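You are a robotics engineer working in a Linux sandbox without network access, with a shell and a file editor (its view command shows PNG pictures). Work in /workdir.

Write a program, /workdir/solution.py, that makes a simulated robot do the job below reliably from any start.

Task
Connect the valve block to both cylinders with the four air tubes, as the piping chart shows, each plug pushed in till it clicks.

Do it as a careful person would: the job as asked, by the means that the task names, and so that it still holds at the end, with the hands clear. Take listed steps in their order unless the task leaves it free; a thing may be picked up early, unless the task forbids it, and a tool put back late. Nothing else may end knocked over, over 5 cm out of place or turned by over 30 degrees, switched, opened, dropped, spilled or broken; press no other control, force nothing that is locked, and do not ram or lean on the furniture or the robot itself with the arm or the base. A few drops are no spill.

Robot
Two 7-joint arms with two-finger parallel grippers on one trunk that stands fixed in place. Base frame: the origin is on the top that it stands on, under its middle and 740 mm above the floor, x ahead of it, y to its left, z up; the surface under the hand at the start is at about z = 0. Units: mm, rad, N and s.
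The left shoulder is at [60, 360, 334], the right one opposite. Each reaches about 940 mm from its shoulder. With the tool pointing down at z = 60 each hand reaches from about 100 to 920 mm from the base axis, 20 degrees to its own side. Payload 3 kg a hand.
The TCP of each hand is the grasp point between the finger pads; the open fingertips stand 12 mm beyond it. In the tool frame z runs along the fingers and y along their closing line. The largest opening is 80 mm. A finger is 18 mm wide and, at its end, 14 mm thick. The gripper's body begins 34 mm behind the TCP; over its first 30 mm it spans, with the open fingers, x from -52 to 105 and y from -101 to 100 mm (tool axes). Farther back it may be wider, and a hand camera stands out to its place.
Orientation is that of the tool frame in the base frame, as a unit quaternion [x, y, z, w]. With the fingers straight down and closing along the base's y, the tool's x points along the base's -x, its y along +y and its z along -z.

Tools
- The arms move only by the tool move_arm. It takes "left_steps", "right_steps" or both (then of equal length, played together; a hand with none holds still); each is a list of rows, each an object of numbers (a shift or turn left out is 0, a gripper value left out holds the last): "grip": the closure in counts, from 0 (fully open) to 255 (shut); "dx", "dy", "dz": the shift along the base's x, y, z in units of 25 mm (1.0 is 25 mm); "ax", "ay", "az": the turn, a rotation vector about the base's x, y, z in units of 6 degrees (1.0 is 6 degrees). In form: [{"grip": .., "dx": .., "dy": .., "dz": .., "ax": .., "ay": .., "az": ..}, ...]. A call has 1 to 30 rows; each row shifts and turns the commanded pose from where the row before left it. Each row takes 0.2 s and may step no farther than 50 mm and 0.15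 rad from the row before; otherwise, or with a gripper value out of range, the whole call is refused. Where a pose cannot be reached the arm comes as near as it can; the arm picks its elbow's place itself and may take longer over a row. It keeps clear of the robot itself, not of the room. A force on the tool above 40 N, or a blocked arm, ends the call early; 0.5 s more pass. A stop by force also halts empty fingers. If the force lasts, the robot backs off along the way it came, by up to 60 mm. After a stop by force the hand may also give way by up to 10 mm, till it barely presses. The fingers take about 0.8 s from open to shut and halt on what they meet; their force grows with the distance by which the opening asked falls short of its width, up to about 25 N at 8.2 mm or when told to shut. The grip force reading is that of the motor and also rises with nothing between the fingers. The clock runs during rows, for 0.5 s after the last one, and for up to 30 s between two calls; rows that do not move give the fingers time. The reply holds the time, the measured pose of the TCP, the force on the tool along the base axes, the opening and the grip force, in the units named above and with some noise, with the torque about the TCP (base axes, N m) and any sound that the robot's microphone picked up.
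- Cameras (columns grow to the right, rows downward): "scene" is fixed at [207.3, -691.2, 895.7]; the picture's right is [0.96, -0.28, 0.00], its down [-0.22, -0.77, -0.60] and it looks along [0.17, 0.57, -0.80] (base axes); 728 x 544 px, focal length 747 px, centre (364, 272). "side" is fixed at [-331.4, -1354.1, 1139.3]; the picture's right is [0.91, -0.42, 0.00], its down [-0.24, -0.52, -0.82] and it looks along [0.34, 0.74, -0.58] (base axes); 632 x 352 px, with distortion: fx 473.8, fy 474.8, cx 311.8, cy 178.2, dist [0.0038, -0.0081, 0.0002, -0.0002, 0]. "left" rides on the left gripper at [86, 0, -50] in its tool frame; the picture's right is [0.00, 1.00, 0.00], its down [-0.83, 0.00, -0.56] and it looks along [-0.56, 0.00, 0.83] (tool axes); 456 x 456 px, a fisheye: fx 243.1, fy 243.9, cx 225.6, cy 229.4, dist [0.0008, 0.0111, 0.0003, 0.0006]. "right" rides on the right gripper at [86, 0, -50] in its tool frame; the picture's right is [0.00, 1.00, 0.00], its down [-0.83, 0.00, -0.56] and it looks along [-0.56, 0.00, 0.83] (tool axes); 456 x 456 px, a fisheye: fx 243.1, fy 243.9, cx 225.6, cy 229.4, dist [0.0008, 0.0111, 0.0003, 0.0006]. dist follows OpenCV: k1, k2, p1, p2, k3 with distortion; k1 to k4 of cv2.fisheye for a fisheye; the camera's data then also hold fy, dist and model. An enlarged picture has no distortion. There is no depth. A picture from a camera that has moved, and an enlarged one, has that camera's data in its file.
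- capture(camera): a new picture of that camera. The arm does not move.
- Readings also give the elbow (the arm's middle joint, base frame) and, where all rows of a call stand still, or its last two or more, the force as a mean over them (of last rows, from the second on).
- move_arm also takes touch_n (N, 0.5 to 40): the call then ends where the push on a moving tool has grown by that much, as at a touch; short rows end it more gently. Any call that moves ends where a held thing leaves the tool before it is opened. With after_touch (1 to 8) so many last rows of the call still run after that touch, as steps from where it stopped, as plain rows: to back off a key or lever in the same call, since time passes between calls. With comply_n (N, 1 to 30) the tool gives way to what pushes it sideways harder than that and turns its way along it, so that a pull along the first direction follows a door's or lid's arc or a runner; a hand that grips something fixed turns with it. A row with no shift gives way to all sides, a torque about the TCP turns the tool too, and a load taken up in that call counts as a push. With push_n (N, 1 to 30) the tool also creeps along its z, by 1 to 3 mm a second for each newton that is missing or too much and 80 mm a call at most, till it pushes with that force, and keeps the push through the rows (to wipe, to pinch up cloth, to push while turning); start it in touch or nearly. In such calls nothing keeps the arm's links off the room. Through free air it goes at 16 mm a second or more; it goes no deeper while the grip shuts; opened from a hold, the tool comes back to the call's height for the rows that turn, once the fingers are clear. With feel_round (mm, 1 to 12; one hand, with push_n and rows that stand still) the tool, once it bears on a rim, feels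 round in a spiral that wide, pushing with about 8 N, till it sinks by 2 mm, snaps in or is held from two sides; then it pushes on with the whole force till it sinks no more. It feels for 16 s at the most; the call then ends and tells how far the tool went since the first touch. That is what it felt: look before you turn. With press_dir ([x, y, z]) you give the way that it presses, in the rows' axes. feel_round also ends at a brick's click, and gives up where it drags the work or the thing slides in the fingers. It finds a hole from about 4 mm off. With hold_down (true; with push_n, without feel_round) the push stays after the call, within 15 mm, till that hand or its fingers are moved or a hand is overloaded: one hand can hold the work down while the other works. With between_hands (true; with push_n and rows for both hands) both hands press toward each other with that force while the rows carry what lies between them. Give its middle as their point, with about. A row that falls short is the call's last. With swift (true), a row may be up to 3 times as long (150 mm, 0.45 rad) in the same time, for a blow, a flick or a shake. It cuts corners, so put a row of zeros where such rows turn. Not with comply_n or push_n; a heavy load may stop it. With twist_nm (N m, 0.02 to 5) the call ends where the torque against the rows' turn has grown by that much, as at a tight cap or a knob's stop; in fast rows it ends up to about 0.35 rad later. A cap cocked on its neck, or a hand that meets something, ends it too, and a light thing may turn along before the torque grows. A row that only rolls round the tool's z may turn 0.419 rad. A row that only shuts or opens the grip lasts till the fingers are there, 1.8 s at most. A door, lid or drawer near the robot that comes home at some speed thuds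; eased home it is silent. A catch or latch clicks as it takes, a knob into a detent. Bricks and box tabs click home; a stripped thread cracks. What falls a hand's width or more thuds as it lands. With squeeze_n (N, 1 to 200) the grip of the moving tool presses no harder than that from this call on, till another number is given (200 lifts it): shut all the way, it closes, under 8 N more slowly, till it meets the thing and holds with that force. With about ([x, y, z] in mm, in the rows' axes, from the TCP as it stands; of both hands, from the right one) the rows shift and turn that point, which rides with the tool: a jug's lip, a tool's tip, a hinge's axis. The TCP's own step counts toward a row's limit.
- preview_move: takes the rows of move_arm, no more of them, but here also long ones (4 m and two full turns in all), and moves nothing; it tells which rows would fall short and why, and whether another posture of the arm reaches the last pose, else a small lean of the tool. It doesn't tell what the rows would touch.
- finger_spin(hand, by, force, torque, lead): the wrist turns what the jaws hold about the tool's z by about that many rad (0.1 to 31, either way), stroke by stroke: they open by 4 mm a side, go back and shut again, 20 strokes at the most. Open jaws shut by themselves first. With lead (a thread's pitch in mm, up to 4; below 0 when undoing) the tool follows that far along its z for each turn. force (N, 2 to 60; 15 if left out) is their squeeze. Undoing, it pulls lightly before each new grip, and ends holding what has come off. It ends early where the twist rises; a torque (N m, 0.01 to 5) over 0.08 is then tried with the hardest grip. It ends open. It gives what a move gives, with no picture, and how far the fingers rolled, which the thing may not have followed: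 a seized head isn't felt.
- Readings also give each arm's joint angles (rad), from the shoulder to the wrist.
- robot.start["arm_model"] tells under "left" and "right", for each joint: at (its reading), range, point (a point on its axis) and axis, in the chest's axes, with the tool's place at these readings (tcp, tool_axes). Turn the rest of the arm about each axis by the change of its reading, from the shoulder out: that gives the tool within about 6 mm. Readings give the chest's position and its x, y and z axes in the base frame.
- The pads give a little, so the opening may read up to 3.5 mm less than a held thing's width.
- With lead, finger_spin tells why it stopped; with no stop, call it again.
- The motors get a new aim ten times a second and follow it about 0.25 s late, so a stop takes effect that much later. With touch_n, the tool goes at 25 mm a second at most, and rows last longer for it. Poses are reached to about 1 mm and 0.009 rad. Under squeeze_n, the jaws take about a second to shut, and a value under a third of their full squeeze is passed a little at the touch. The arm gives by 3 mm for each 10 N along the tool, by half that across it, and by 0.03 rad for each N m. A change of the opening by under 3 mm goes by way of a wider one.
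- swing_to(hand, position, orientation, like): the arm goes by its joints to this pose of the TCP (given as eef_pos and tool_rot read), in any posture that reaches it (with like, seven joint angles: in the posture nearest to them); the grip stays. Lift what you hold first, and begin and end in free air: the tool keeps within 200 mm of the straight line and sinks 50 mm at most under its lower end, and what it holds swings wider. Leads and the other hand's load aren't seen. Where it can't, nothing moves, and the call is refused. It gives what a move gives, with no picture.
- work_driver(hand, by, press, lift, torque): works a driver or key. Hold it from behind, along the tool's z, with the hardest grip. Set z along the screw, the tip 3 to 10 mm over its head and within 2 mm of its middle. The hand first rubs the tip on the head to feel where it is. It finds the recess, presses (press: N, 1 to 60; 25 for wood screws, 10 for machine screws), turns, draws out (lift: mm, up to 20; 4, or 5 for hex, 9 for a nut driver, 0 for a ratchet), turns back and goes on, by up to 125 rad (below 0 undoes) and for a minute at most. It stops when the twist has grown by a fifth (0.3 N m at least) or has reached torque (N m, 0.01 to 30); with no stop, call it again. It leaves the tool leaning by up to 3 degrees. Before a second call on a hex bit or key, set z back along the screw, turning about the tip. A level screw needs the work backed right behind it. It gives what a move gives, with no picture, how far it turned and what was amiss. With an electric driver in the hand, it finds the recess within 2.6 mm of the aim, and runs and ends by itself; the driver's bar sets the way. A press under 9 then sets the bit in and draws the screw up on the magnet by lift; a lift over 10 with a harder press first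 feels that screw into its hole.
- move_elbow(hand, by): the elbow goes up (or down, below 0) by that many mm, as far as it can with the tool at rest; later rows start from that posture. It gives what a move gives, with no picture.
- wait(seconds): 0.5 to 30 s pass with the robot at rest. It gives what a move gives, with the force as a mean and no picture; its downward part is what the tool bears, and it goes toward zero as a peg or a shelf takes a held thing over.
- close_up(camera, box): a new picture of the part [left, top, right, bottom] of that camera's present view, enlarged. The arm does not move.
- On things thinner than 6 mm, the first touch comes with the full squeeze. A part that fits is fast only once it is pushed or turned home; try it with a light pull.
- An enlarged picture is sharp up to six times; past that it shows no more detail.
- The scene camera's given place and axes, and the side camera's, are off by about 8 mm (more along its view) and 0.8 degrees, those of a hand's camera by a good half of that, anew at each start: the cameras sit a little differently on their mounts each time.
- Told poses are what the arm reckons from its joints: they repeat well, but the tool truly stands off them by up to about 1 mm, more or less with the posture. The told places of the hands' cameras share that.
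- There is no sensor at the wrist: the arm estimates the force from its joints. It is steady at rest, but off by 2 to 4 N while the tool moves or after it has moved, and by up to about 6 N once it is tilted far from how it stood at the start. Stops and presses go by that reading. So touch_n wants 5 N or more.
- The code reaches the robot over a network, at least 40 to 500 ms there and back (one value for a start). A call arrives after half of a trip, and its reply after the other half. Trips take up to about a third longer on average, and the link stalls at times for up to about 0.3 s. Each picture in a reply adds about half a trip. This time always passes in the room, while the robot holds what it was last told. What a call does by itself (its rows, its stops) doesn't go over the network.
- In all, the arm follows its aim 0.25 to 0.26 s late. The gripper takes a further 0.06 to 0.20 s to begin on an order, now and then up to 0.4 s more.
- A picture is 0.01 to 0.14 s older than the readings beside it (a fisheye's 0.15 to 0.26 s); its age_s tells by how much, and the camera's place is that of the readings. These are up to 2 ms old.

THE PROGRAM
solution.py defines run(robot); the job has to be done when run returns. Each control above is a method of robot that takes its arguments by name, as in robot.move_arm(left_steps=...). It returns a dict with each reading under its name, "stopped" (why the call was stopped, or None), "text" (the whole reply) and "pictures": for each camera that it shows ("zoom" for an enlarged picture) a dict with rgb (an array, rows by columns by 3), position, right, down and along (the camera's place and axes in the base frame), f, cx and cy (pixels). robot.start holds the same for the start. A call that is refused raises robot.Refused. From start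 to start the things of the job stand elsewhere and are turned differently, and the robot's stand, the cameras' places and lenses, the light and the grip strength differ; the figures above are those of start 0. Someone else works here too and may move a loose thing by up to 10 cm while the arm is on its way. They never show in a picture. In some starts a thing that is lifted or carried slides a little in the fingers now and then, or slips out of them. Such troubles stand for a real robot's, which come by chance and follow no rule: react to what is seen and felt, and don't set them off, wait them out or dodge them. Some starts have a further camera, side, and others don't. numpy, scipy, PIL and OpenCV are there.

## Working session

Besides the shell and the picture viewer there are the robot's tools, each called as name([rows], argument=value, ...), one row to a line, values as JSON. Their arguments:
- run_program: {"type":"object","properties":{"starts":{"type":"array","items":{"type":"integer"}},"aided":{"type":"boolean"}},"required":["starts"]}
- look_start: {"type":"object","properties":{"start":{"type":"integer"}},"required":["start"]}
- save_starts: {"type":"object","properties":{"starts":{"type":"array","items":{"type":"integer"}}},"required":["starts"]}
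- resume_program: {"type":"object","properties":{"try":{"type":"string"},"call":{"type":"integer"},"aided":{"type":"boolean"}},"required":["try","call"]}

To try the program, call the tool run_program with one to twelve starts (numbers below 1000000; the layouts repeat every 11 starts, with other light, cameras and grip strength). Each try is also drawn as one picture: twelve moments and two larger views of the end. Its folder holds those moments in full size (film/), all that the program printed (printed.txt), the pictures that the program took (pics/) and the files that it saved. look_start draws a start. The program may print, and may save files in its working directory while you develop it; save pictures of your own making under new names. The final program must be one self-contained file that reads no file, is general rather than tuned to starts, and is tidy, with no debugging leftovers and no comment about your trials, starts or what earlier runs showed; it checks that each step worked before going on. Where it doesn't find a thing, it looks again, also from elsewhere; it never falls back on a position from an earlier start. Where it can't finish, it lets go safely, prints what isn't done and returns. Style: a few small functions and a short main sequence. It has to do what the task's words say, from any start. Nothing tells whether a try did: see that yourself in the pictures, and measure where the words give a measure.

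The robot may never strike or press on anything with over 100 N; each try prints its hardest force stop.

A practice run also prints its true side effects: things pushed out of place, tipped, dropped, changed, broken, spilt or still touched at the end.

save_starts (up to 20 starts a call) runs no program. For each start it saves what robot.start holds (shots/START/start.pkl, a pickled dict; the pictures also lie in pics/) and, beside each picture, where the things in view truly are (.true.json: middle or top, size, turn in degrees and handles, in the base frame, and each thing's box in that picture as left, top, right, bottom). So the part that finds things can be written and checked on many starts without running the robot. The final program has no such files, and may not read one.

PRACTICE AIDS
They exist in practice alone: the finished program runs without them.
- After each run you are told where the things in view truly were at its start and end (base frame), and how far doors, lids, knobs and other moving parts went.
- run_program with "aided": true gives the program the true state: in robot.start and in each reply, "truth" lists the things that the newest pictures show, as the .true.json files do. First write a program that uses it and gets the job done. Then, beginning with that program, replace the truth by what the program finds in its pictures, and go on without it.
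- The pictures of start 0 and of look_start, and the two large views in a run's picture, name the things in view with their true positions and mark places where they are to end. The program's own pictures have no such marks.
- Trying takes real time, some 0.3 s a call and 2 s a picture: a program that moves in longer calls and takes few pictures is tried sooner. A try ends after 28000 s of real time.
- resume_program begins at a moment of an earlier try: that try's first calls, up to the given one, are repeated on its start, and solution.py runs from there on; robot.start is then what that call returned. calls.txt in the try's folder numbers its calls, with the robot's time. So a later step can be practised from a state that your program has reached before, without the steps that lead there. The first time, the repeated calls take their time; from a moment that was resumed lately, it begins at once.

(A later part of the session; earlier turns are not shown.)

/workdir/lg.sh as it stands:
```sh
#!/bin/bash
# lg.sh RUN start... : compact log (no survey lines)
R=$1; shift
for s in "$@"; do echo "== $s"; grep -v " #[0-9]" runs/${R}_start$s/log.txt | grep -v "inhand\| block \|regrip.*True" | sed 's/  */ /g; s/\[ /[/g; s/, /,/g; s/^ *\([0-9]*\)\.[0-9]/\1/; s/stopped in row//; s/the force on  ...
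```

run_program(starts=[33,34,35,36,37,38,39,40,41,42,43])

```text
start 33: the program ran to its end; ended at 985 s after 442 calls; force stops 0; side effects: none; picture: runs/027_start33/film.png
truly, at the start (base frame, mm): blue air tube middle [93.0, 3.0, 4.0]; blue tube plug middle [79.0, 210.0, 7.0], turned -84.0 degrees; blue tube plug middle [100.0, -204.0, 7.0], turned -66.0 degrees; black air tube middle [230.0, 75.0, 4.0]; black tube plug middle [159.0, 270.0, 7.0], turned -98.0 degrees; black tube plug middle [308.0, -117.0, 7.0], turned -62.0 degrees; blue air tube middle [246.0, -117.0, 7.0]; blue tube plug middle [304.0, 81.0, 7.0], turned -22.0 degrees; blue tube plug middle [200.0, -319.0, 8.0], turned 168.0 degrees; black air tube middle [271.0, -89.0, 10.0]; black tube plug middle [309.0, 115.0, 14.0], turned 65.0 degrees; black tube plug middle [218.0, -288.0, 7.0], turned -147.0 degrees; piping chart middle [549.0, -8.0, 133.0], turned -91.0 degrees; leaflet middle [529.0, -445.0, 133.0], turned -90.0 degrees; fuse carton middle [500.0, 310.0, 23.0], turned -85.0 degrees; shim carton middle [595.0, 315.0, 23.0], turned -93.0 degrees
truly, at the end (base frame, mm): blue air tube middle [209.0, 12.0, 48.0]; blue tube plug middle [317.0, 84.0, 45.0], turned 90.0 degrees; blue tube plug middle [317.0, -60.0, 45.0], turned 90.0 degrees; black air tube middle [226.0, 28.0, 43.0]; black tube plug middle [317.0, 156.0, 45.0], turned -86.0 degrees; black tube plug middle [317.0, -100.0, 45.0], turned -103.0 degrees; blue air tube middle [213.0, -73.0, 39.0]; blue tube plug middle [317.0, 20.0, 45.0], turned -66.0 degrees; blue tube plug middle [317.0, -164.0, 45.0], turned -97.0 degrees; black air tube middle [218.0, -128.0, 37.0]; black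 tube plug middle [317.0, -20.0, 45.0], turned 90.0 degrees; black tube plug middle [317.0, -236.0, 45.0], turned 90.0 degrees
All four tubes are connected.

start 34: the program ran to its end; ended at 799 s after 357 calls; force stops 0; side effects: none; picture: runs/027_start34/film.png
truly, at the start (base frame, mm): blue air tube middle [75.0, 53.0, 4.0]; blue tube plug middle [133.0, 252.0, 7.0], turned -104.0 degrees; blue tube plug middle [9.0, -143.0, 7.0], turned -87.0 degrees; black air tube middle [248.0, -133.0, 8.0]; black tube plug middle [291.0, 69.0, 7.0], turned 78.0 degrees; black tube plug middle [196.0, -334.0, 7.0], turned -74.0 degrees; blue air tube middle [248.0, 56.0, 6.0]; blue tube plug middle [217.0, 261.0, 7.0], turned 168.0 degrees; blue tube plug middle [272.0, -149.0, 7.0], turned -79.0 degrees; black air tube middle [244.0, -8.0, 4.0]; black tube plug middle [269.0, 198.0, 7.0], turned -88.0 degrees; black tube plug middle [212.0, -213.0, 7.0], turned -84.0 degrees; leaflet middle [529.0, -445.0, 133.0], turned -90.0 degrees; piping chart middle [547.0, 3.0, 133.0], turned -91.0 degrees; filter bowl middle [200.0, -450.0, 111.0], turned -90.0 degrees; baffle nut middle [200.0, -450.0, 106.0], turned -90.0 degrees
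truly, at the end (base frame, mm): blue air tube middle [209.0, 11.0, 43.0]; blue tube plug middle [317.0, 84.0, 45.0], turned -90.0 degrees; blue tube plug middle [317.0, -60.0, 45.0], turned -153.0 degrees; black air tube middle [227.0, 28.0, 41.0]; black tube plug middle [317.0, 156.0, 45.0], turned -90.0 degrees; black tube plug middle [317.0, -100.0, 45.0], turned -91.0 degrees; blue air tube middle [213.0, -72.0, 38.0]; blue tube plug middle [317.0, 20.0, 45.0], turned 90.0 degrees; blue tube plug middle [317.0, -164.0, 45.0], turned 90.0 degrees; black air tube middle [219.0, -127.0, 36.0]; black tube plug middle [317.0, -20.0, 45.0], turned 99.0 degrees; black tube plug middle [317.0, -236.0, 45.0], turned -69.0 degrees
All four tubes are connected.

start 35: the program ran to its end; ended at 839 s after 375 calls; force stops 0; side effects: none; picture: runs/027_start35/film.png
truly, at the start (base frame, mm): blue air tube middle [145.0, -24.0, 7.0]; blue tube plug middle [195.0, 176.0, 7.0], turned -155.0 degrees; blue tube plug middle [59.0, -210.0, 7.0], turned 52.0 degrees; black air tube middle [125.0, 21.0, 4.0]; black tube plug middle [98.0, 226.0, 7.0], turned -96.0 degrees; black tube plug middle [153.0, -184.0, 7.0], turned -90.0 degrees; blue air tube middle [293.0, 8.0, 4.0]; blue tube plug middle [285.0, 215.0, 7.0], turned -85.0 degrees; blue tube plug middle [292.0, -199.0, 7.0], turned -68.0 degrees; black air tube middle [235.0, -81.0, 4.0]; black tube plug middle [273.0, 122.0, 7.0], turned -98.0 degrees; black tube plug middle [189.0, -283.0, 7.0], turned -81.0 degrees; leaflet middle [529.0, -445.0, 133.0], turned -90.0 degrees; piping chart middle [533.0, 9.0, 133.0], turned -89.0 degrees; filter bowl middle [200.0, -450.0, 111.0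], turned -90.0 degrees; baffle nut middle [200.0, -450.0, 106.0], turned -90.0 degrees
truly, at the end (base frame, mm): blue air tube middle [214.0, -71.0, 35.0]; blue tube plug middle [317.0, 20.0, 45.0], turned 90.0 degrees; blue tube plug middle [317.0, -164.0, 45.0], turned 67.0 degrees; black air tube middle [219.0, -128.0, 34.0]; black tube plug middle [317.0, -20.0, 45.0], turned 90.0 degrees; black tube plug middle [317.0, -236.0, 45.0], turned -11.0 degrees; blue air tube middle [209.0, 12.0, 42.0]; blue tube plug middle [317.0, 84.0, 45.0], turned -90.0 degrees; blue tube plug middle [317.0, -60.0, 45.0], turned -91.0 degrees; black air tube middle [225.0, 28.0, 41.0]; black tube plug middle [317.0, 156.0, 45.0], turned -87.0 degrees; black tube plug middle [316.0, -100.0, 45.0], turned -119.0 degrees
All four tubes are connected.

start 36: the program ran to its end; ended at 1347 s after 579 calls; force stops 0; side effects: none; picture: runs/027_start36/film.png
truly, at the start (base frame, mm): blue air tube middle [64.0, -32.0, 4.0]; blue tube plug middle [86.0, 174.0, 7.0], turned -94.0 degrees; blue tube plug middle [34.0, -237.0, 7.0], turned -76.0 degrees; black air tube middle [215.0, -41.0, 4.0]; black tube plug middle [207.0, 166.0, 7.0], turned -67.0 degrees; black tube plug middle [214.0, -248.0, 7.0], turned -79.0 degrees; blue air tube middle [214.0, -251.0, 8.0]; blue tube plug middle [98.0, -84.0, 7.0], turned 134.0 degrees; blue tube plug middle [282.0, -444.0, 7.0], turned 28.0 degrees; black air tube middle [288.0, -102.0, 6.0]; black tube plug middle [260.0, 104.0, 7.0], turned -174.0 degrees; black tube plug middle [304.0, -308.0, 7.0], turned 3.0 degrees; piping chart middle [545.0, -95.0, 133.0], turned -88.0 degrees; filter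 bowl middle [200.0, -550.0, 111.0], turned -90.0 degrees; baffle nut middle [200.0, -550.0, 106.0], turned -90.0 degrees; leaflet middle [529.0, -545.0, 133.0], turned -90.0 degrees
truly, at the end (base frame, mm): blue air tube middle [214.0, -170.0, 34.0]; blue tube plug middle [316.0, -80.0, 45.0], turned -88.0 degrees; blue tube plug middle [317.0, -264.0, 45.0], turned -91.0 degrees; black air tube middle [220.0, -228.0, 33.0]; black tube plug middle [317.0, -120.0, 45.0], turned -89.0 degrees; black tube plug middle [317.0, -336.0, 45.0], turned -90.0 degrees; blue air tube middle [209.0, -90.0, 45.0]; blue tube plug middle [317.0, -16.0, 45.0], turned -90.0 degrees; blue tube plug middle [317.0, -160.0, 45.0], turned 161.0 degrees; black air tube middle [226.0, -72.0, 42.0]; black tube plug middle [317.0, 56.0, 45.0], turned -89.0 degrees; black tube plug middle [317.0, -200.0, 45.0], turned 168.0 degrees
All four tubes are connected.

start 37: the program ran to its end; ended at 780 s after 340 calls; force stops 0; side effects: none; picture: runs/027_start37/film.png
truly, at the start (base frame, mm): blue air tube middle [235.0, -139.0, 4.0]; blue tube plug middle [280.0, 63.0, 7.0], turned -61.0 degrees; blue tube plug middle [171.0, -336.0, 7.0], turned -94.0 degrees; black air tube middle [99.0, -67.0, 4.0]; black tube plug middle [53.0, 135.0, 7.0], turned -75.0 degrees; black tube plug middle [138.0, -270.0, 7.0], turned -57.0 degrees; blue air tube middle [174.0, -19.0, 4.0]; blue tube plug middle [153.0, 187.0, 7.0], turned -86.0 degrees; blue tube plug middle [184.0, -225.0, 7.0], turned -81.0 degrees; black air tube middle [221.0, -73.0, 9.0]; black tube plug middle [228.0, 134.0, 7.0], turned 172.0 degrees; black tube plug middle [247.0, -277.0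, 7.0], turned 14.0 degrees; piping chart middle [526.0, 14.0, 133.0], turned -90.0 degrees; shim carton middle [595.0, 315.0, 23.0], turned -93.0 degrees; fuse carton middle [500.0, 310.0, 23.0], turned -85.0 degrees; leaflet middle [529.0, -445.0, 133.0], turned -90.0 degrees
truly, at the end (base frame, mm): blue air tube middle [209.0, 13.0, 45.0]; blue tube plug middle [317.0, 84.0, 45.0], turned 90.0 degrees; blue tube plug middle [317.0, -60.0, 45.0], turned 90.0 degrees; black air tube middle [227.0, 29.0, 40.0]; black tube plug middle [317.0, 156.0, 45.0], turned 107.0 degrees; black tube plug middle [317.0, -100.0, 45.0], turned 69.0 degrees; blue air tube middle [214.0, -71.0, 36.0]; blue tube plug middle [317.0, 20.0, 45.0], turned 90.0 degrees; blue tube plug middle [317.0, -164.0, 45.0], turned 70.0 degrees; black air tube middle [219.0, -128.0, 35.0]; black tube plug middle [317.0, -20.0, 45.0], turned -90.0 degrees; black tube plug middle [317.0, -236.0, 45.0], turned -124.0 degrees
All four tubes are connected.

start 38: the program ran to its end; ended at 872 s after 377 calls; force stops 0; side effects: none; picture: runs/027_start38/film.png
truly, at the start (base frame, mm): blue air tube middle [41.0, -34.0, 4.0]; blue tube plug middle [69.0, 171.0, 7.0], turned -95.0 degrees; blue tube plug middle [4.0, -238.0, 7.0], turned -78.0 degrees; black air tube middle [140.0, -64.0, 4.0]; black tube plug middle [131.0, 143.0, 7.0], turned -85.0 degrees; black tube plug middle [141.0, -271.0, 7.0], turned -68.0 degrees; blue air tube middle [278.0, -137.0, 6.0]; blue tube plug middle [283.0, 70.0, 7.0], turned 174.0 degrees; blue tube plug middle [273.0, -344.0, 7.0], turned -1.0 degrees; black air tube middle [238.0, -71.0, 4.0]; black tube plug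 middle [245.0, 136.0, 7.0], turned -89.0 degrees; black tube plug middle [223.0, -277.0, 7.0], turned -72.0 degrees; leaflet middle [529.0, -445.0, 133.0], turned -90.0 degrees; piping chart middle [522.0, 6.0, 133.0], turned -92.0 degrees; filter bowl middle [200.0, -450.0, 111.0], turned -90.0 degrees; baffle nut middle [200.0, -450.0, 106.0], turned -90.0 degrees
truly, at the end (base frame, mm): blue air tube middle [209.0, 13.0, 44.0]; blue tube plug middle [317.0, 84.0, 45.0], turned 66.0 degrees; blue tube plug middle [317.0, -60.0, 45.0], turned 17.0 degrees; black air tube middle [227.0, 28.0, 39.0]; black tube plug middle [317.0, 156.0, 45.0], turned 116.0 degrees; black tube plug middle [317.0, -100.0, 45.0], turned 58.0 degrees; blue air tube middle [213.0, -72.0, 38.0]; blue tube plug middle [317.0, 20.0, 45.0], turned 90.0 degrees; blue tube plug middle [317.0, -164.0, 45.0], turned 90.0 degrees; black air tube middle [218.0, -128.0, 33.0]; black tube plug middle [316.0, -20.0, 45.0], turned -89.0 degrees; black tube plug middle [317.0, -236.0, 45.0], turned -157.0 degrees
All four tubes are connected.

start 39: the program ran to its end; ended at 835 s after 353 calls; force stops 0; side effects: none; picture: runs/027_start39/film.png
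truly, at the start (base frame, mm): blue air tube middle [182.0, -218.0, 4.0]; blue tube plug middle [156.0, -13.0, 7.0], turned -80.0 degrees; blue tube plug middle [200.0, -424.0, 7.0], turned -63.0 degrees; black air tube middle [120.0, -51.0, 4.0]; black tube plug middle [84.0, 152.0, 7.0], turned -77.0 degrees; black tube plug middle [148.0, -257.0, 7.0], turned -60.0 degrees; blue air tube middle [174.0, -29.0, 4.0]; blue tube plug middle [127.0, 173.0, 7.0], turned -74.0 degrees; blue tube plug middle [213.0, -232.0, 7.0], turned -57.0 degrees; black air tube middle [259.0, -172.0, 4.0]; black tube plug middle [274.0, 34.0, 7.0], turned -92.0 degrees; black tube plug middle [236.0, -378.0, 7.0], turned -74.0 degrees; filter bowl middle [200.0, -550.0, 111.0], turned -90.0 degrees; leaflet middle [529.0, -545.0, 133.0], turned -90.0 degrees; baffle nut middle [200.0, -550.0, 106.0], turned -90.0 degrees; bowl guard middle [200.0, -550.0, 97.0], turned -90.0 degrees
truly, at the end (base frame, mm): blue air tube middle [213.0, -170.0, 36.0]; blue tube plug middle [316.0, -80.0, 45.0], turned -87.0 degrees; blue tube plug middle [317.0, -264.0, 45.0], turned -105.0 degrees; black air tube middle [227.0, -72.0, 39.0]; black tube plug middle [316.0, 56.0, 45.0], turned -112.0 degrees; black tube plug middle [317.0, -200.0, 45.0], turned 90.0 degrees; blue air tube middle [210.0, -89.0, 41.0]; blue tube plug middle [317.0, -16.0, 45.0], turned -90.0 degrees; blue tube plug middle [317.0, -160.0, 45.0], turned -90.0 degrees; black air tube middle [219.0, -228.0, 34.0]; black tube plug middle [317.0, -120.0, 45.0], turned 90.0 degrees; black tube plug middle [317.0, -336.0, 45.0], turned -4.0 degrees
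All four tubes are connected.

start 40: the program ran to its end; ended at 871 s after 348 calls; force stops 0; side effects: none; picture: runs/027_start40/film.png
truly, at the start (base frame, mm): blue air tube middle [83.0, 38.0, 4.0]; blue tube plug middle [133.0, 239.0, 7.0], turned -102.0 degrees; blue tube plug middle [24.0, -161.0, 7.0], turned -84.0 degrees; black air tube middle [207.0, 64.0, 4.0]; black tube plug middle [205.0, 271.0, 7.0], turned -108.0 degrees; black tube plug middle [232.0, -141.0, 7.0], turned -49.0 degrees; blue air tube middle [153.0, -47.0, 4.0]; blue tube plug middle [151.0, 160.0, 7.0], turned -78.0 degrees; blue tube plug middle [150.0, -254.0, 7.0], turned -71.0 degrees; black air tube middle [306.0, 65.0, 4.0]; black tube plug middle [318.0, 272.0, 7.0], turned -98.0 degrees; black tube plug middle [290.0, -141.0, 7.0], turned -90.0 degrees; leaflet middle [529.0, -445.0, 133.0], turned -90.0 degrees; piping chart middle [535.0, 15.0, 133.0], turned -88.0 degrees; filter bowl middle [200.0, -450.0, 111.0], turned -90.0 degrees; baffle nut middle [200.0, -450.0, 106.0], turned -90.0 degrees
truly, at the end (base frame, mm): blue air tube middle [209.0, 12.0, 47.0]; blue tube plug middle [317.0, 84.0, 45.0], turned 90.0 degrees; blue tube plug middle [317.0, -60.0, 45.0], turned 90.0 degrees; black air tube middle [226.0, 28.0, 42.0]; black tube plug middle [317.0, 156.0, 45.0], turned 23.0 degrees; black tube plug middle [317.0, -100.0, 45.0], turned 90.0 degrees; blue air tube middle [214.0, -72.0, 34.0]; blue tube plug middle [317.0, 20.0, 45.0], turned -90.0 degrees; blue tube plug middle [317.0, -164.0, 45.0], turned -90.0 degrees; black air tube middle [219.0, -127.0, 32.0]; black tube plug middle [317.0, -20.0, 45.0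], turned -113.0 degrees; black tube plug middle [317.0, -236.0, 45.0], turned 26.0 degrees
All four tubes are connected.

start 41: the program ran to its end; ended at 1078 s after 437 calls; force stops 1, the hardest at 40 N; side effects: none; picture: runs/027_start41/film.png
truly, at the start (base frame, mm): blue air tube middle [83.0, 39.0, 4.0]; blue tube plug middle [89.0, 246.0, 7.0], turned -89.0 degrees; blue tube plug middle [70.0, -167.0, 7.0], turned -72.0 degrees; black air tube middle [131.0, -58.0, 4.0]; black tube plug middle [119.0, 149.0, 7.0], turned -84.0 degrees; black tube plug middle [135.0, -265.0, 7.0], turned -67.0 degrees; blue air tube middle [295.0, -142.0, 4.0]; blue tube plug middle [283.0, 64.0, 7.0], turned -84.0 degrees; blue tube plug middle [299.0, -349.0, 7.0], turned -67.0 degrees; black air tube middle [254.0, 33.0, 4.0]; black tube plug middle [238.0, 240.0, 7.0], turned -83.0 degrees; black tube plug middle [262.0, -174.0, 7.0], turned -66.0 degrees; piping chart middle [531.0, 24.0, 133.0], turned -94.0 degrees; leaflet middle [529.0, -445.0, 133.0], turned -90.0 degrees; fuse carton middle [500.0, 310.0, 23.0], turned -85.0 degrees; shim carton middle [595.0, 315.0, 23.0], turned -93.0 degrees
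truly, at the end (base frame, mm): blue air tube middle [214.0, -72.0, 34.0]; blue tube plug middle [317.0, 20.0, 45.0], turned 93.0 degrees; blue tube plug middle [317.0, -164.0, 45.0], turned -59.0 degrees; black air tube middle [227.0, 28.0, 40.0]; black tube plug middle [317.0, 156.0, 45.0], turned -90.0 degrees; black tube plug middle [317.0, -100.0, 45.0], turned -90.0 degrees; blue air tube middle [209.0, 10.0, 41.0]; blue tube plug middle [316.0, 84.0, 45.0], turned -89.0 degrees; blue tube plug middle [317.0, -60.0, 45.0], turned -90.0 degrees; black air tube middle [219.0, -129.0, 33.0]; black tube plug middle [317.0, -20.0, 45.0], turned -89.0 degrees; black tube plug middle [317.0, -236.0, 45.0], turned -91.0 degrees
All four tubes are connected.

start 42: the program ran to its end; ended at 941 s after 431 calls; force stops 0; side effects: none; picture: runs/027_start42/film.png
truly, at the start (base frame, mm): blue air tube middle [191.0, 54.0, 4.0]; blue tube plug middle [175.0, 259.0, 7.0], turned -125.0 degrees; blue tube plug middle [244.0, -146.0, 7.0], turned -36.0 degrees; black air tube middle [93.0, -25.0, 4.0]; black tube plug middle [139.0, 177.0, 7.0], turned -89.0 degrees; black tube plug middle [39.0, -224.0, 7.0], turned -81.0 degrees; blue air tube middle [271.0, 56.0, 4.0]; blue tube plug middle [232.0, 260.0, 7.0], turned -81.0 degrees; blue tube plug middle [309.0, -147.0, 7.0], turned -72.0 degrees; black air tube middle [249.0, -116.0, 4.0]; black tube plug middle [215.0, 88.0, 7.0], turned -86.0 degrees; black tube plug middle [283.0, -320.0, 7.0], turned -72.0 degrees; piping chart middle [526.0, 21.0, 133.0], turned -91.0 degrees; leaflet middle [529.0, -445.0, 133.0], turned -90.0 degrees; fuse carton middle [500.0, 310.0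, 23.0], turned -85.0 degrees; filter bowl middle [200.0, -450.0, 111.0], turned -90.0 degrees
truly, at the end (base frame, mm): blue air tube middle [214.0, -71.0, 33.0]; blue tube plug middle [317.0, 20.0, 45.0], turned -143.0 degrees; blue tube plug middle [317.0, -164.0, 45.0], turned -78.0 degrees; black air tube middle [227.0, 28.0, 38.0]; black tube plug middle [317.0, 156.0, 45.0], turned -96.0 degrees; black tube plug middle [317.0, -100.0, 45.0], turned 84.0 degrees; blue air tube middle [209.0, 13.0, 42.0]; blue tube plug middle [317.0, 84.0, 45.0], turned 81.0 degrees; blue tube plug middle [317.0, -60.0, 45.0], turned 2.0 degrees; black air tube middle [219.0, -128.0, 33.0]; black tube plug middle [317.0, -20.0, 45.0], turned -88.0 degrees; black tube plug middle [317.0, -236.0, 45.0], turned -109.0 degrees
All four tubes are connected.

start 43: the program ran to its end; ended at 1056 s after 436 calls; force stops 0; side effects: none; picture: runs/027_start43/film.png
truly, at the start (base frame, mm): blue air tube middle [64.0, -13.0, 4.0]; blue tube plug middle [45.0, 194.0, 7.0], turned -85.0 degrees; blue tube plug middle [76.0, -219.0, 7.0], turned -65.0 degrees; black air tube middle [241.0, -119.0, 4.0]; black tube plug middle [274.0, 85.0, 7.0], turned -76.0 degrees; black tube plug middle [190.0, -319.0, 7.0], turned -103.0 degrees; blue air tube middle [155.0, 28.0, 4.0]; blue tube plug middle [94.0, 226.0, 7.0], turned -69.0 degrees; blue tube plug middle [206.0, -172.0, 7.0], turned -69.0 degrees; black air tube middle [219.0, -12.0, 6.0]; black tube plug middle [169.0, 188.0, 7.0], turned -97.0 degrees; black tube plug middle [302.0, -200.0, 7.0], turned 122.0 degrees; piping chart middle [537.0, 20.0, 133.0], turned -91.0 degrees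; leaflet middle [529.0, -445.0, 133.0], turned -90.0 degrees; filter bowl middle [200.0, -450.0, 111.0], turned -90.0 degrees; baffle nut middle [200.0, -450.0, 106.0], turned -90.0 degrees
truly, at the end (base frame, mm): blue air tube middle [214.0, -71.0, 33.0]; blue tube plug middle [317.0, 20.0, 45.0], turned -100.0 degrees; blue tube plug middle [317.0, -164.0, 45.0], turned -68.0 degrees; black air tube middle [219.0, -129.0, 32.0]; black tube plug middle [317.0, -20.0, 45.0], turned -89.0 degrees; black tube plug middle [317.0, -236.0, 45.0], turned -91.0 degrees; blue air tube middle [209.0, 13.0, 43.0]; blue tube plug middle [317.0, 84.0, 45.0], turned -91.0 degrees; blue tube plug middle [317.0, -60.0, 45.0], turned 104.0 degrees; black air tube middle [225.0, 28.0, 39.0]; black tube plug middle [317.0, 156.0, 45.0], turned 90.0 degrees; black tube plug middle [316.0, -100.0, 45.0], turned 89.0 degrees
All four tubes are connected.
```

```bash
cd /workdir; cat v/ep_q.txt; W=150 ./lg.sh 027 33 34 35 36 37 38 | grep -v "press snap"
```

```text
q 15 L4 ok 13 rrkrSFSFrSFSF 92s cpu 5
q 16 L5 ok 16 krkrrSFrSFSbFrSF 158s cpu 6
q 17 L6 ok 13 rrkrSFSFSFrSF 122s cpu 6
q 18 L7 ok 12 rkSFvSFSFrSF 104s cpu 5
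q 19 L8 ok 13 krkrSFSFrSFSF 136s cpu 8
q 20 L9 ok 20 rkrrrrrrrrSFSFrrSFSF 174s cpu 13
q 21 L10 ok 16 rrrSFxxvrSFSFrSF 95s cpu 6
q 22 L0 ok 15 rkvrkrSFSFrSFSF 95s cpu 6
q 23 L1 ok 18 krrSFvrrvrSFrSFrSF 141s cpu 8
q 24 L2 ok 18 rrrkrSFxvrr!rSFSFSF 175s cpu 11
q 25 L3 ok 24 rkrvvvrrSFvvkvrrSFSFvrSF 279s cpu 26
q 26 L4 ok 13 rrkrSFSFrSFSF 111s cpu 7
q 27 L5 ok 14 krkrSFrSFSFrSF 107s cpu 6
q 28 L6 ok 20 rrkrSFxxvvrrSFSFrrSF 175s cpu 16
q 29 L7 ok 12 rkSFvSFSFrSF 88s cpu 5
q 30 L8 ok 13 krkrSFSFrSFSF 104s cpu 7
q 31 L9 ok 15 rkrrrSFrSFrSFSF 163s cpu 10
q 32 L10 ok 27 rrkrSFSFvvvkvvkvkvvkkrkSFSF 142s cpu 20
== 33
66 RELAY 1 c4.0 tube 2 [169,239,16,103,20] -> (60,196,100) (130,-169,-79)
80 take failed op 14.3 z 15.0
80 FAILED [167.1 238.4 15. 102.7 20.1] 14.3
90 RELAY 1 c4.1 tube 4 [175,222,16,106,20] -> (100,196,94) (129,-174,-85)
142 SLIDE 1 c1.4 rake 1 [290,55,16,180,-38] -> (176,62,84) (195,-304,-83)
189 unreachable left 22 [200. -217. 16. -100. 20.] [153. -115. 20. -85. 20.] left  row 30 (row 30: joint 1,2 at its end (1 is at the shoulder); short 
189 RELAY 1 c2.0 tube 8 [197,-233,16,-97,20] -> (160,-196,-85) (130,174,94)
234 SLIDE 1 c2.2 rake 14 [274,-162,16,-180,-38] -> (314,92,72) (145,-269,-117)
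256 lower short 2.7 [274.1 -161.9 16.3 -180. -38. ]
269 unreachable left 22 [198. -135. 16. -92. 20.] [173. -53. 20. -79. 20.] left  row 25 (row 25: the arm would meet the robot's body; short by 12.0 mm
269 RELAY 1 c2.8 tube 18 [198,-135,13,-92,0] -> (200,-196,-79) (130,169,100)
314 START 3 c0.6 plug 0 [217,-202,16,-74,20] SI -> (196,51,67)
379 FINISH 3 c0.1 plug 0 [201,58,16,69,20] 1B ->
426 START 2 c7.4 plug 0 [157,-207,16,-90,20] SO -> (168,123,75)
442 move_arm heard None stop row 10 (left hand): the held thing left the tool; the commanded pose is now the measured [167.7 -190. 134. ] {}
442 carry failed op 0.0 [167.7 -190. 134. -90.4 20. ]
443 FAILED [167.8 -190. 133.8 -90.4 20. ] 22.1
452 START 3 c7.6 plug 0 [177,-220,16,-81,20] SO -> (169,123,75)
523 FINISH 3 c0.0 plug 0 [155,120,16,86,20] 1A ->
573 START 1 c7.4 plug 0 [83,-181,16,-98,20] 2B -> (138,183,84)
582 aim [-2. -7.6 0. 3.6 0. ]
587 lower short 12.4 [81. -188.6 15.7 -94.1 20. ]
587 take failed op 22.1 z 28.1
587 FAILED [80.6 -188.4 28.1 -93.8 20.1] 22.1
613 SLIDE 3 c1.6 shove 8 [94,128,16,2,-38] -> (83,-176,-111) (196,195,77)
646 RELAY 0 c3.3 plug 0 [100,-193,16,-90,20] -> (140,-196,-80) (80,171,99)
689 unreachable left 22 [63. -137. 16. -102. 20.] [277. -100. 54. 0. 20.] left  row 5,6,7 (row 5: the arm would meet the robot's body; short by 24.0 m
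689 unreachable left 3 [63. -137. 16. -102. 20.] [63. -137. 16. -102. 20.] left  row 9,10,11 (row 9: the arm would meet the robot's body; short by 24.
707 RELAY 2 c3.1 tube 6 [171,178,16,60,20] -> (200,196,71) (80,-156,-108)
763 START 3 c0.2 plug 0 [67,-165,16,-115,20] 2B -> (121,179,88)
825 FINISH 3 c0.1 plug 0 [113,176,16,89,20] CI ->
852 press None [-17.8 195.9 54.5] [-11.3 -2.3 -1.8] op 14.6 
869 START 2 c0.4 plug 0 [58,177,16,99,20] CO -> (87,-183,-98)
938 FINISH 3 c0.7 plug 0 [94,-196,16,-100,20] 2A ->
985 END plugged 8 real 1833 cpu 142
== 34
66 SLIDE 3 c1.9 rake 11 [241,153,16,180,-38] -> (272,-127,-72) (169,241,104)
102 RELAY 3 c2.1 tube 6 [210,-268,16,-103,20] -> (80,-196,-97) (130,172,82)
162 RELAY 2 c1.9 tube 4 [191,211,16,100,20] -> (160,196,85) (130,-174,-94)
221 START 1 c0.7 plug 0 [215,-201,16,-95,20] SI -> (196,52,66)
286 FINISH 3 c0.3 plug 0 [192,63,16,67,20] 1B ->
332 RELAY 2 c2.5 tube 12 [142,-77,13,-89,0] -> (140,-196,-98) (195,171,81)
365 START 3 c0.4 plug 0 [136,-205,16,-100,20] SO -> (169,124,75)
379 aim [-1.3 -4.4 0. -2.3 0. ]
408 press None [-19.2 -124. 52.8] [-12. 3. 0.1] op 14.4 
442 FINISH 3 c0.0 plug 0 [174,131,16,78,20] 1A ->
492 START 1 c0.1 plug 0 [81,-201,16,-97,20] 2B -> (183,188,70)
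530 press None [-23.8 -60.2 55.7] [-0.6 -0.5 5.5] op 12.6 touch
565 SLIDE 3 c1.4 shove 5 [125,128,16,2,-38] -> (204,172,75)
580 FINISH 3 c0.0 plug 0 [216,177,16,61,20] CI ->
618 RELAY 0 c1.8 tube 10 [108,155,13,72,0] -> (80,196,90) (80,-176,-90)
683 START 3 c0.0 plug 0 [83,-187,16,-89,20] 2A -> (88,208,98)
746 FINISH 3 c0.0 plug 0 [86,211,16,101,20] CO ->
775 press None [-32.9 124.2 54.3] [-1.3 0. 1.9] op 12.5 touch
781 move_arm heard snap stop row 3 (right hand): it sank and bears again,or is held from two sides; the commanded pos [309.5 84.1 58.3] {'push_n': 22,
798 END plugged 8 real 1543 cpu 101
== 35
49 RELAY 2 c1.2 plug 0 [65,-201,16,-119,20] -> (60,-196,-93) (80,175,86)
105 RELAY 2 c1.9 tube 4 [200,-233,16,-100,20] -> (100,-196,-86) (79,175,93)
175 SLIDE 0 c1.4 rake 5 [295,153,16,180,-38] -> (295,-179,-69) (177,193,106)
199 RELAY 0 c2.9 plug 0 [175,203,16,97,20] -> (80,196,93) (104,-175,-86)
243 lower short 7.6 [79.2 207.5 19.7 93.9 20. ]
271 START 0 c0.3 plug 0 [153,-171,16,-82,20] SI -> (183,51,70)
334 SLIDE 3 c1.3 shove -4 [141,77,16,2,-38] -> (197,47,70)
348 FINISH 3 c0.0 plug 0 [198,51,16,62,20] 1B ->
386 SLIDE 2 c1.8 shove 8 [76,134,16,2,-38] -> (197,203,73) (77,-176,-108)
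408 RELAY 2 c2.4 tube 2 [201,186,16,75,20] -> (80,196,97) (130,-172,-82)
471 START 1 c0.3 plug 0 [60,-210,16,-94,20] SO -> (154,122,79)
535 SLIDE 3 c1.6 shove 5 [109,74,16,2,-38] -> (198,119,77)
544 lower short 3.5 [109. 73.9 16.3 2. -38. ]
552 FINISH 3 c0.0 plug 0 [206,132,16,64,20] 1A ->
607 START 0 c1.5 plug 0 [115,-201,16,-92,20] 2B -> (154,186,79)
671 FINISH 3 c0.0 plug 0 [177,176,16,69,20] CI ->
704 START 1 c0.2 plug 0 [89,208,16,101,20] CO -> (87,-183,-98)
750 press None [-21.1 124.1 54.7] [0. 1.1 2.6] op 12.8 touch
784 FINISH 3 c0.0 plug 0 [91,-182,16,-102,20] 2A ->
814 press None [-21.4 -20. 53.6] [-2.7 2.5 3.9] op 13.1 touch
839 END plugged 8 real 1648 cpu 109
== 36
67 RELAY 2 c3.5 tube 4 [209,111,16,94,20] -> (120,196,91) (130,-175,-88)
111 SLIDE 1 c1.3 rake -4 [282,112,16,180,-38] -> (306,-290,-73) (180,80,109)
142 RELAY 1 c3.1 tube 2 [208,50,16,117,20] -> (140,196,80) (80,-171,-99)
206 SLIDE 1 c2.1 shove 3 [113,-119,16,-2,-38] -> (276,-425,-80) (192,-101,108)
215 lower short 4.7 [113. -119. 16.3 -2. -38. ]
220 slide short [-6.7 -0.8 4.7 -0.2 -1.1] [0.8 -0.1 3.9]  6 (left hand): touch
225 RELAY 2 c2.5 plug 0 [106,-181,16,-107,20] -> (120,-196,-83) (79,173,96)
298 unreachable right 22 [142. 121. 16. 111. 20.] [113. 132. 20. 84. 20.] right  row 28,29,30 (row 28: the arm would meet the robot's body; short by 4
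298 RELAY 2 c2.6 tube 10 [148,106,13,109,0] -> (120,196,83) (79,-173,-96)
345 RELAY 1 c2.3 plug 0 [185,-86,13,96,0] -> (200,196,89) (195,-175,-90)
404 RELAY 3 c1.9 plug 0 [205,-183,16,-86,20] -> (160,-196,-85) (130,174,94)
445 RELAY 2 c4.7 tube 2 [77,-155,13,-97,0] -> (200,-196,-79) (130,169,100)
497 START 3 c2.1 plug 0 [202,-208,13,-79,0] SI -> (196,-49,67)
552 SLIDE 3 c1.4 shove -4 [159,-31,16,-2,-38] -> (204,-62,69)
588 FINISH 3 c0.4 plug 0 [207,-57,16,61,20] 1B ->
644 RELAY 0 c2.8 tube 10 [52,-136,13,-107,0] -> (60,-196,-96) (104,173,83)
689 START 3 c0.2 plug 0 [54,-208,16,-103,20] SO -> (196,22,67)
747 SLIDE 3 c4.0 shove 3 [143,-17,16,-2,-38] -> (205,7,74)
764 lower short 3.6 [142.9 -16.9 16.3 -1.9 -38. ]
788 SLIDE 1 c1.7 rake 5 [178,135,16,180,-38] -> (113,174,113) (173,-195,-93)
810 FINISH 3 c0.3 plug 0 [179,19,16,72,20] 1A ->
856 SLIDE 0 c2.1 shove 5 [111,140,16,2,-38] -> (135,-192,-104) (197,183,82)
879 SLIDE 1 c1.9 shove 3 [203,154,16,2,-38] -> (256,180,81) (169,-195,-102)
901 RELAY 0 c1.8 tube 6 [196,134,16,81,20] -> (120,196,83) (79,-173,-96)
967 SLIDE 0 c2.7 rake 14 [204,-76,16,-180,-38] -> (258,179,73) (136,-187,-109)
988 SLIDE 0 c3.6 rake 8 [175,-124,16,-180,-38] -> (250,170,58) (125,-190,-95)
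1007 lower short 4.4 [174.8 -124.3 16.3 -179.9 -38. ]
1020 RELAY 0 c2.1 tube 12 [137,-88,13,-98,0] -> (120,-196,-83) (79,173,96)
1061 START 2 c1.0 plug 0 [68,-182,16,-103,20] 2B -> (169,87,75)
1133 FINISH 3 c1.2 plug 0 [171,84,16,74,20] CI ->
1138 aim [-0.4 1.4 0. 6.7 0. ]
1182 RELAY 2 c1.7 tube 2 [120,-175,16,-94,20] -> (80,-196,-90) (80,176,90)
1228 START 3 c0.0 plug 0 [78,-212,16,-92,20] 2A -> (154,125,79)
1300 FINISH 3 c0.0 plug 0 [160,125,16,79,20] CO ->
1347 END plugged 8 real 2349 cpu 211
== 37
68 RELAY 1 c1.6 plug 0 [157,177,16,92,20] -> (60,196,93) (80,-175,-86)
115 unreachable right 22 [219. 15. 16. 86. 20.] [131. 99. 20. 85. 20.] right  row 25 (row 25: the arm would meet the robot's body; short by 35.0 mm an
133 RELAY 0 c3.0 tube 8 [195,-256,16,-113,20] -> (160,-196,-81) (105,171,98)
179 SLIDE 0 c2.0 rake 14 [269,-147,16,-181,-38] -> (243,112,86) (179,-259,-106)
212 RELAY 0 c2.5 tube 6 [204,-213,16,-85,20] -> (200,-196,-75) (105,163,104)
264 START 3 c0.4 plug 0 [202,-205,16,-73,20] SI -> (196,52,66)
335 SLIDE 3 c1.4 shove -4 [153,65,16,1,-38] -> (200,35,68)
351 FINISH 3 c0.0 plug 0 [198,39,16,65,20] 1B ->
381 press None [-17.5 20. 53. ] [-8.7 2. -3.9] op 13.0 
413 START 1 c0.2 plug 0 [58,-183,16,-94,20] SO -> (181,123,70)
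477 SLIDE 3 c1.4 shove -4 [137,157,16,1,-38] -> (200,127,73)
492 FINISH 3 c0.0 plug 0 [198,131,16,66,20] 1A ->
534 START 0 c1.6 plug 0 [54,123,13,104,0] CI -> (86,-112,-98)
607 FINISH 3 c0.2 plug 0 [101,-128,16,-94,20] 2B ->
661 START 0 c3.2 plug 0 [119,188,16,99,20] CO -> (102,-188,-94)
729 FINISH 3 c0.0 plug 0 [77,-187,16,-103,20] 2A ->
779 END plugged 8 real 1504 cpu 102
== 38
68 SLIDE 2 c1.3 rake -4 [266,145,16,180,-38] -> (176,113,94) (226,-254,-82)
92 RELAY 2 c1.6 tube 2 [189,92,16,106,20] -> (100,196,86) (79,-175,-93)
147 SLIDE 0 c1.3 rake -2 [303,63,16,180,-38] -> (176,48,96) (274,-330,-73)
179 RELAY 0 c2.4 tube 4 [189,9,16,107,20] -> (100,196,90) (104,-175,-89)
218 move_arm heard None stop row 3 (right hand): the arm was blocked (arm near the robot's body); the commanded pose i [100. 164.3 76.4] {}
220 move_arm heard None stop row 8 (right hand): the arm was blocked (forearm on the robot's body); the commanded pose [104.7 165. 49.5] {'touch_n': 8
255 START 2 c1.0 plug 0 [70,-181,16,-97,20] SI -> (196,51,66)
264 aim [-0.9 -1.2 0. 4. 0. ]
321 SLIDE 3 c1.5 shove -4 [144,65,16,2,-38] -> (198,34,75)
336 FINISH 3 c0.0 plug 0 [198,41,16,66,20] 1B ->
346 aim [0.1 4.8 0. 1.2 0. ]
375 RELAY 2 c2.3 plug 0 [120,213,16,90,20] -> (200,196,71) (80,-156,-108)
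440 START 3 c0.0 plug 0 [73,-166,16,-111,20] SO -> (196,123,66)
506 FINISH 3 c0.2 plug 0 [180,129,16,72,20] 1A ->
542 START 1 c1.3 plug 0 [131,131,16,91,20] CI -> (87,-111,-98)
614 BEND 3 c1.8 plug 0 [77,-117,13,-102,0] -> (104,-118,-93)
645 FINISH 3 c0.3 plug 0 [106,-128,16,-96,20] 2B ->
705 SLIDE 0 c1.3 shove 5 [52,109,16,2,-38] -> (204,154,63) (9,-216,-116)
724 SLIDE 0 c1.8 rake -2 [238,165,16,180,-38] -> (31,-172,-115) (170,150,76)
752 START 0 c0.2 plug 0 [175,165,16,78,20] CO -> (86,-183,-98)
823 FINISH 3 c0.7 plug 0 [78,-190,16,-101,20] 2A ->
871 END plugged 8 real 1613 cpu 122
```

```bash
cd /workdir; W=150 ./lg.sh 027 39 40 41 42 43 | grep -v "press snap"; ls v | grep -i -E "chart|ch" | head; grep -l -i chart dev/*.py; ls shots | tr '\n' ' '
```

```text
== 39
69 RELAY 0 c2.0 tube 6 [143,106,13,105,0] -> (140,196,80) (80,-171,-99)
113 RELAY 0 c3.5 tube 2 [160,-53,13,98,0] -> (160,196,77) (80,-167,-102)
181 SLIDE 1 c1.4 rake 5 [278,-29,16,-180,-38] -> (183,10,94) (236,-355,-81)
222 RELAY 1 c2.3 plug 0 [184,20,16,87,20] -> (200,196,89) (195,-175,-90)
230 aim [-1.7 4.3 0. 1.4 0. ]
277 START 3 c0.1 plug 0 [202,-184,13,-89,0] SI -> (195,-48,67)
339 FINISH 3 c0.0 plug 0 [199,-39,16,65,20] 1B ->
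393 START 2 c1.2 plug 0 [60,-169,16,-107,20] SO -> (195,23,67)
460 FINISH 3 c0.0 plug 0 [181,18,16,73,20] 1A ->
499 START 0 c5.3 plug 0 [86,139,16,99,20] CI -> (87,-212,-98)
518 aim [-0.8 5.4 0. 0.1 0. ]
575 FINISH 3 c0.1 plug 0 [74,-220,16,-103,20] 2B ->
613 SLIDE 0 c3.7 rake 8 [170,-128,16,-180,-38] -> (152,181,86) (122,-192,-93)
632 lower short 4.6 [170.2 -127.6 16.3 -180. -38. ]
660 RELAY 0 c1.8 tube 2 [156,166,16,82,20] -> (140,196,80) (80,-171,-99)
719 START 3 c0.7 plug 0 [62,-179,16,-104,20] 2A -> (137,123,84)
786 FINISH 3 c0.0 plug 0 [120,116,16,89,20] CO ->
835 END plugged 8 real 1538 cpu 111
== 40
58 RELAY 3 c1.7 tube 6 [218,-72,13,-80,0] -> (80,-196,-90) (80,176,90)
110 SLIDE 2 c1.3 rake -4 [309,-150,16,-180,-38] -> (318,253,63) (181,-117,-107)
147 START 2 c1.6 plug 0 [199,-110,16,-118,20] SI -> (196,51,67)
229 SLIDE 0 c1.9 rake 1 [167,131,16,180,-38] -> (152,-234,-82) (116,138,96)
254 FINISH 3 c0.0 plug 0 [185,63,16,71,20] 1B ->
319 RELAY 0 c3.0 tube 2 [152,-216,16,-90,20] -> (140,-196,-84) (105,174,95)
367 START 3 c1.0 plug 0 [144,-207,16,-86,20] SO -> (169,123,75)
442 SLIDE 3 c1.3 shove 3 [124,79,16,2,-38] -> (202,106,76)
459 FINISH 3 c0.0 plug 0 [207,114,16,63,20] 1A ->
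496 press None [-33. 60.1 53.7] [-3.5 1.4 -0.1] op 12.8 touch
501 move_arm heard snap stop row 3 (right hand): it sank and bears again,or is held from two sides; the commanded pos [307.7 19.9 51.1] {'push_n': 22,
527 START 1 c0.1 plug 0 [82,-208,16,-91,20] 2B -> (182,187,71)
571 press None [-24. -60.1 54.6] [1.3 2.2 3.9] op 12.5 touch
610 SLIDE 3 c1.4 shove 5 [123,127,16,2,-38] -> (202,171,77)
629 FINISH 3 c0.0 plug 0 [217,182,16,66,20] CI ->
672 RELAY 0 c1.7 tube 4 [119,189,16,76,20] -> (100,196,86) (79,-175,-93)
729 START 3 c0.0 plug 0 [102,205,16,87,20] CO -> (87,-184,-98)
779 press None [-19.8 124. 52.7] [-15.7 0.8 -0.8] op 14.2 
816 FINISH 3 c0.0 plug 0 [100,-194,16,-98,20] 2A ->
870 END plugged 8 real 1638 cpu 113
== 41
58 SLIDE 2 c1.3 rake 3 [268,-127,16,-180,-38] -> (240,221,79) (180,-151,-96)
93 RELAY 2 c2.6 tube 2 [183,-136,16,-93,20] -> (160,-196,-85) (130,174,94)
168 SLIDE 0 c1.3 rake -4 [302,74,16,180,-38] -> (179,41,105) (301,-330,-69)
196 unreachable right 22 [200. 13. 16. 116. 20.] [81. 180. 20. 94. 20.] right  row 23 (row 23: the arm would meet the robot's body; short by 19.0 mm a
196 RELAY 0 c2.5 tube 6 [214,-16,13,117,0] -> (60,196,96) (104,-173,-83)
251 lower short 70.1 [65.9 147.8 17.3 96.9 0. ]
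251 carry failed op 5.2 [86.8 144.6 87.4 96.8 0.1]
258 move_arm heard None stop row 26 (right hand): the force on the tool passed its limit at 40 N (the readings are fro [210.1 173.8 13.2] {}
258 carry failed op 5.2 [210.1 173.8 13.2 129.7 -0.5]
259 FAILED [210.1 173.7 13. 129.7 -0.5] 14.1
269 RELAY 3 c2.5 tube 2 [204,218,16,94,20] -> (100,196,90) (104,-175,-89)
342 START 2 c1.1 plug 0 [165,-207,16,-89,20] SI -> (194,49,67)
382 press None [-22.3 -196.2 56.1] [-18.6 5.5 4.1] op 12.9 
416 SLIDE 3 c1.4 shove -4 [138,66,16,2,-38] -> (197,36,76)
432 FINISH 3 c0.0 plug 0 [197,36,16,66,20] 1B ->
445 aim [1.2 4.1 0. 2.5 0. ]
494 START 0 c1.1 plug 0 [71,-159,16,-93,20] SO -> (181,121,71)
512 move_arm heard None stop row 7 (left hand): the held thing left the tool; the commanded pose is now the measured o [70.9 -157.8 99.3] {}
512 carry failed op 0.0 [70.9 -157.8 99.3 -93.2 20.2]
513 FAILED [70.6 -157.6 98.9 -93.2 20.2] 22.0
524 unreachable left 22 [70. -115. 13. -92. 0.] [62. -164. 17. -93. 0.] left  row 24,25 (row 24: the arm would meet the robot's body; short by 70.0 mm
524 START 1 c2.6 plug 0 [69,-158,16,-92,20] SO -> (181,123,71)
603 SLIDE 3 c1.4 shove 3 [132,95,16,2,-38] -> (201,122,77)
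620 FINISH 3 c0.0 plug 0 [204,132,16,65,20] 1A ->
665 unreachable right 22 [100. 202. 16. 94. 20.] [59. 207. 20. 93. 20.] right  row 23 (row 23: the arm would meet the robot's body; short by 20.0 mm a
683 RELAY 1 c1.9 tube 12 [105,-83,13,-80,0] -> (80,-196,-90) (80,176,90)
725 RELAY 0 c1.9 tube 4 [132,-214,16,-87,20] -> (120,-196,-91) (130,175,88)
780 START 3 c0.4 plug 0 [118,-204,16,-93,20] 2B -> (152,185,79)
857 FINISH 2 c2.3 plug 0 [148,184,16,83,20] CI ->
873 move_arm heard None stop row 8 (right hand): the held thing left the tool; the commanded pose is now the measured [155.7 184. 114.8] {}
873 carry failed op 0.0 [155.7 184. 114.8 82.4 20. ]
874 FAILED [155.5 184. 114.7 82.4 20. ] 22.0
884 FINISH 2 c2.8 plug 0 [136,178,13,88,0] CI ->
920 press None [-18.3 196.5 52.2] [-9.9 0.4 2.2] op 14.7 
957 START 1 c0.1 plug 0 [78,-206,16,-96,20] 2A -> (102,211,94)
1028 FINISH 3 c0.0 plug 0 [108,214,16,92,20] CO ->
1078 END plugged 8 real 1861 cpu 131
== 42
64 RELAY 0 c2.8 tube 2 [172,226,16,88,20] -> (80,196,93) (104,-175,-86)
77 take failed op 14.0 z 16.3
77 FAILED [172.1 225.7 16.3 87.5 20. ] 14.0
103 SLIDE 0 c1.4 rake 5 [230,-89,16,-180,-38] -> (188,-126,-74) (172,241,77)
124 RELAY 0 c1.4 plug 0 [185,-137,16,-89,20] -> (100,-196,-86) (79,175,93)
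191 SLIDE 2 c1.3 rake 1 [236,56,16,180,-38] -> (283,-298,-70) (175,64,106)
212 RELAY 2 c2.6 tube 2 [181,44,16,105,20] -> (80,196,97) (130,-172,-82)
259 RELAY 0 c2.5 plug 0 [235,252,13,95,0] -> (200,196,89) (195,-175,-90)
326 RELAY 3 c2.4 plug 0 [198,-187,16,-90,20] -> (160,-196,-85) (130,174,94)
366 RELAY 2 c4.5 tube 2 [128,-153,16,-87,20] -> (200,-196,-75) (105,163,104)
414 START 2 c1.1 plug 0 [206,-207,16,-74,20] SI -> (196,51,67)
483 SLIDE 3 c1.4 shove -4 [163,63,16,2,-38] -> (210,34,67)
490 lower short 3.6 [163. 62.7 16.3 2.1 -38. ]
497 FINISH 3 c0.0 plug 0 [211,38,16,63,20] 1B ->
528 press None [-17.8 20.6 51.8] [-9.1 5.1 -7.6] op 12.8 
561 START 1 c0.1 plug 0 [100,-209,16,-90,20] SO -> (195,122,66)
624 FINISH 3 c0.6 plug 0 [168,136,16,75,20] 1A ->
673 unreachable left 22 [60. -143. 13. -108. 0.] [63. -131. 17. -93. 0.] left  row 25,26 (row 25: the arm would meet the robot's body; short by 80.0 m
673 unreachable left 22 [66. -128. 13. -111. 0.] [80. -115. 17. -90. 0.] left  row 25,26 (row 25: the arm would meet the robot's body; short by 39.0 m
673 unreachable left 22 [55. -159. 16. -105. 20.] [80. -147. 20. -90. 20.] left  row 5 (row 5: the arm would meet the robot's body; short by 8.0 mm an
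673 unreachable left 3 [55. -159. 16. -105. 20.] [55. -159. 16. -105. 20.] left  row 9 (row 9: the arm would meet the robot's body; short by 8.0 mm an
673 unreachable left 22 [60. -143. 16. -108. 20.] [117. -133. 20. -105. 20.] left  row 5,6,7 (row 5: the arm would meet the robot's body; short by 32.
673 unreachable left 3 [60. -143. 16. -108. 20.] [60. -143. 16. -108. 20.] left  row 9,10,11 (row 9: the arm would meet the robot's body; short by 32.
673 unreachable left 22 [60. -143. 13. -108. 0.] [80. -131. 17. -90. 0.] left  row 25,26 (row 25: the arm would meet the robot's body; short by 64.0 m
673 unreachable left 22 [66. -128. 13. -111. 0.] [64. -115. 17. -93. 0.] left  row 25,26 (row 25: the arm would meet the robot's body; short by 55.0 m
673 RELAY 0 c4.2 tube 8 [60,-143,13,-108,0] -> (60,-196,-111) (194,150,68)
720 START 3 c0.6 plug 0 [63,-208,16,-107,20] 2B -> (87,167,98)
790 FINISH 3 c0.0 plug 0 [97,184,16,98,20] CI ->
826 START 0 c4.8 plug 0 [156,189,16,93,20] CO -> (86,-184,-98)
894 FINISH 3 c0.0 plug 0 [69,-191,16,-105,20] 2A ->
940 END plugged 8 real 1802 cpu 140
== 43
54 unreachable left 22 [186. -88. 16. -79. 20.] [113. -132. 20. -84. 20.] left  row 27,28,29 (row 27: the arm would meet the robot's body; short by 46
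54 RELAY 1 c1.5 tube 8 [186,-88,13,-79,0] -> (120,-196,-83) (79,173,96)
120 RELAY 2 c3.0 plug 0 [173,174,16,91,20] -> (80,196,97) (130,-172,-82)
129 aim [-3.6 2.7 0. 7.2 0. ]
158 lower short 6.1 [78.5 207.4 19.7 97.7 20. ]
188 RELAY 1 c2.0 tube 6 [206,-254,16,-106,20] -> (200,-196,-79) (130,169,100)
233 START 3 c0.0 plug 0 [203,-204,16,-80,20] SI -> (184,52,70)
258 move_arm heard None stop row 9 (left hand): the held thing left the tool; the commanded pose is now the measured o [201.2 -197. 114. ] {}
258 carry failed op 0.0 [201.2 -197. 114. -80.3 20. ]
259 FAILED [201.3 -196.8 113.7 -80.3 19.8] 22.1
269 START 3 c0.4 plug 0 [207,-207,13,-79,0] SI -> (184,52,70)
341 SLIDE 3 c1.3 shove -4 [154,66,16,2,-38] -> (201,35,71)
356 FINISH 3 c0.0 plug 0 [204,41,16,65,20] 1B ->
413 START 0 c0.1 plug 0 [75,-210,16,-87,20] SO -> (153,121,79)
480 SLIDE 3 c3.3 shove 3 [105,94,16,2,-38] -> (199,121,84)
498 FINISH 3 c0.0 plug 0 [216,124,16,57,20] 1A ->
561 START 1 c8.7 plug 0 [135,-177,16,-85,20] 2B -> (153,185,79)
575 lower short 4.8 [134.5 -178.5 15.7 -84.5 20. ]
575 take failed op 22.4 z 20.5
575 FAILED [135. -178.9 20.5 -84.2 19.9] 22.4
603 SLIDE 3 c3.9 shove 11 [88,115,16,2,-38] -> (191,207,71) (132,-165,-99)
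623 RELAY 2 c3.9 plug 0 [176,214,16,103,20] -> (60,196,93) (80,-175,-86)
699 RELAY 3 c2.1 tube 8 [61,-108,13,-98,0] -> (60,-196,-96) (104,173,83)
746 RELAY 3 c2.1 tube 6 [67,-149,13,-103,0] -> (80,-196,-108) (195,157,71)
803 START 3 c0.2 plug 0 [79,-205,16,-106,20] 2B -> (155,187,79)
881 FINISH 3 c0.1 plug 0 [143,182,16,78,20] CI ->
889 aim [-4.1 -1.8 0. 2.8 0. ]
934 START 0 c0.2 plug 0 [130,-214,16,-87,20] 2A -> (86,206,98)
1004 FINISH 3 c0.0 plug 0 [90,220,16,97,20] CO ->
1055 END plugged 8 real 1895 cpu 143
dev/e11.py
0 1 10 11 12 13 14 15 16 17 18 19 2 3 4 5 6 7 8 9 
```

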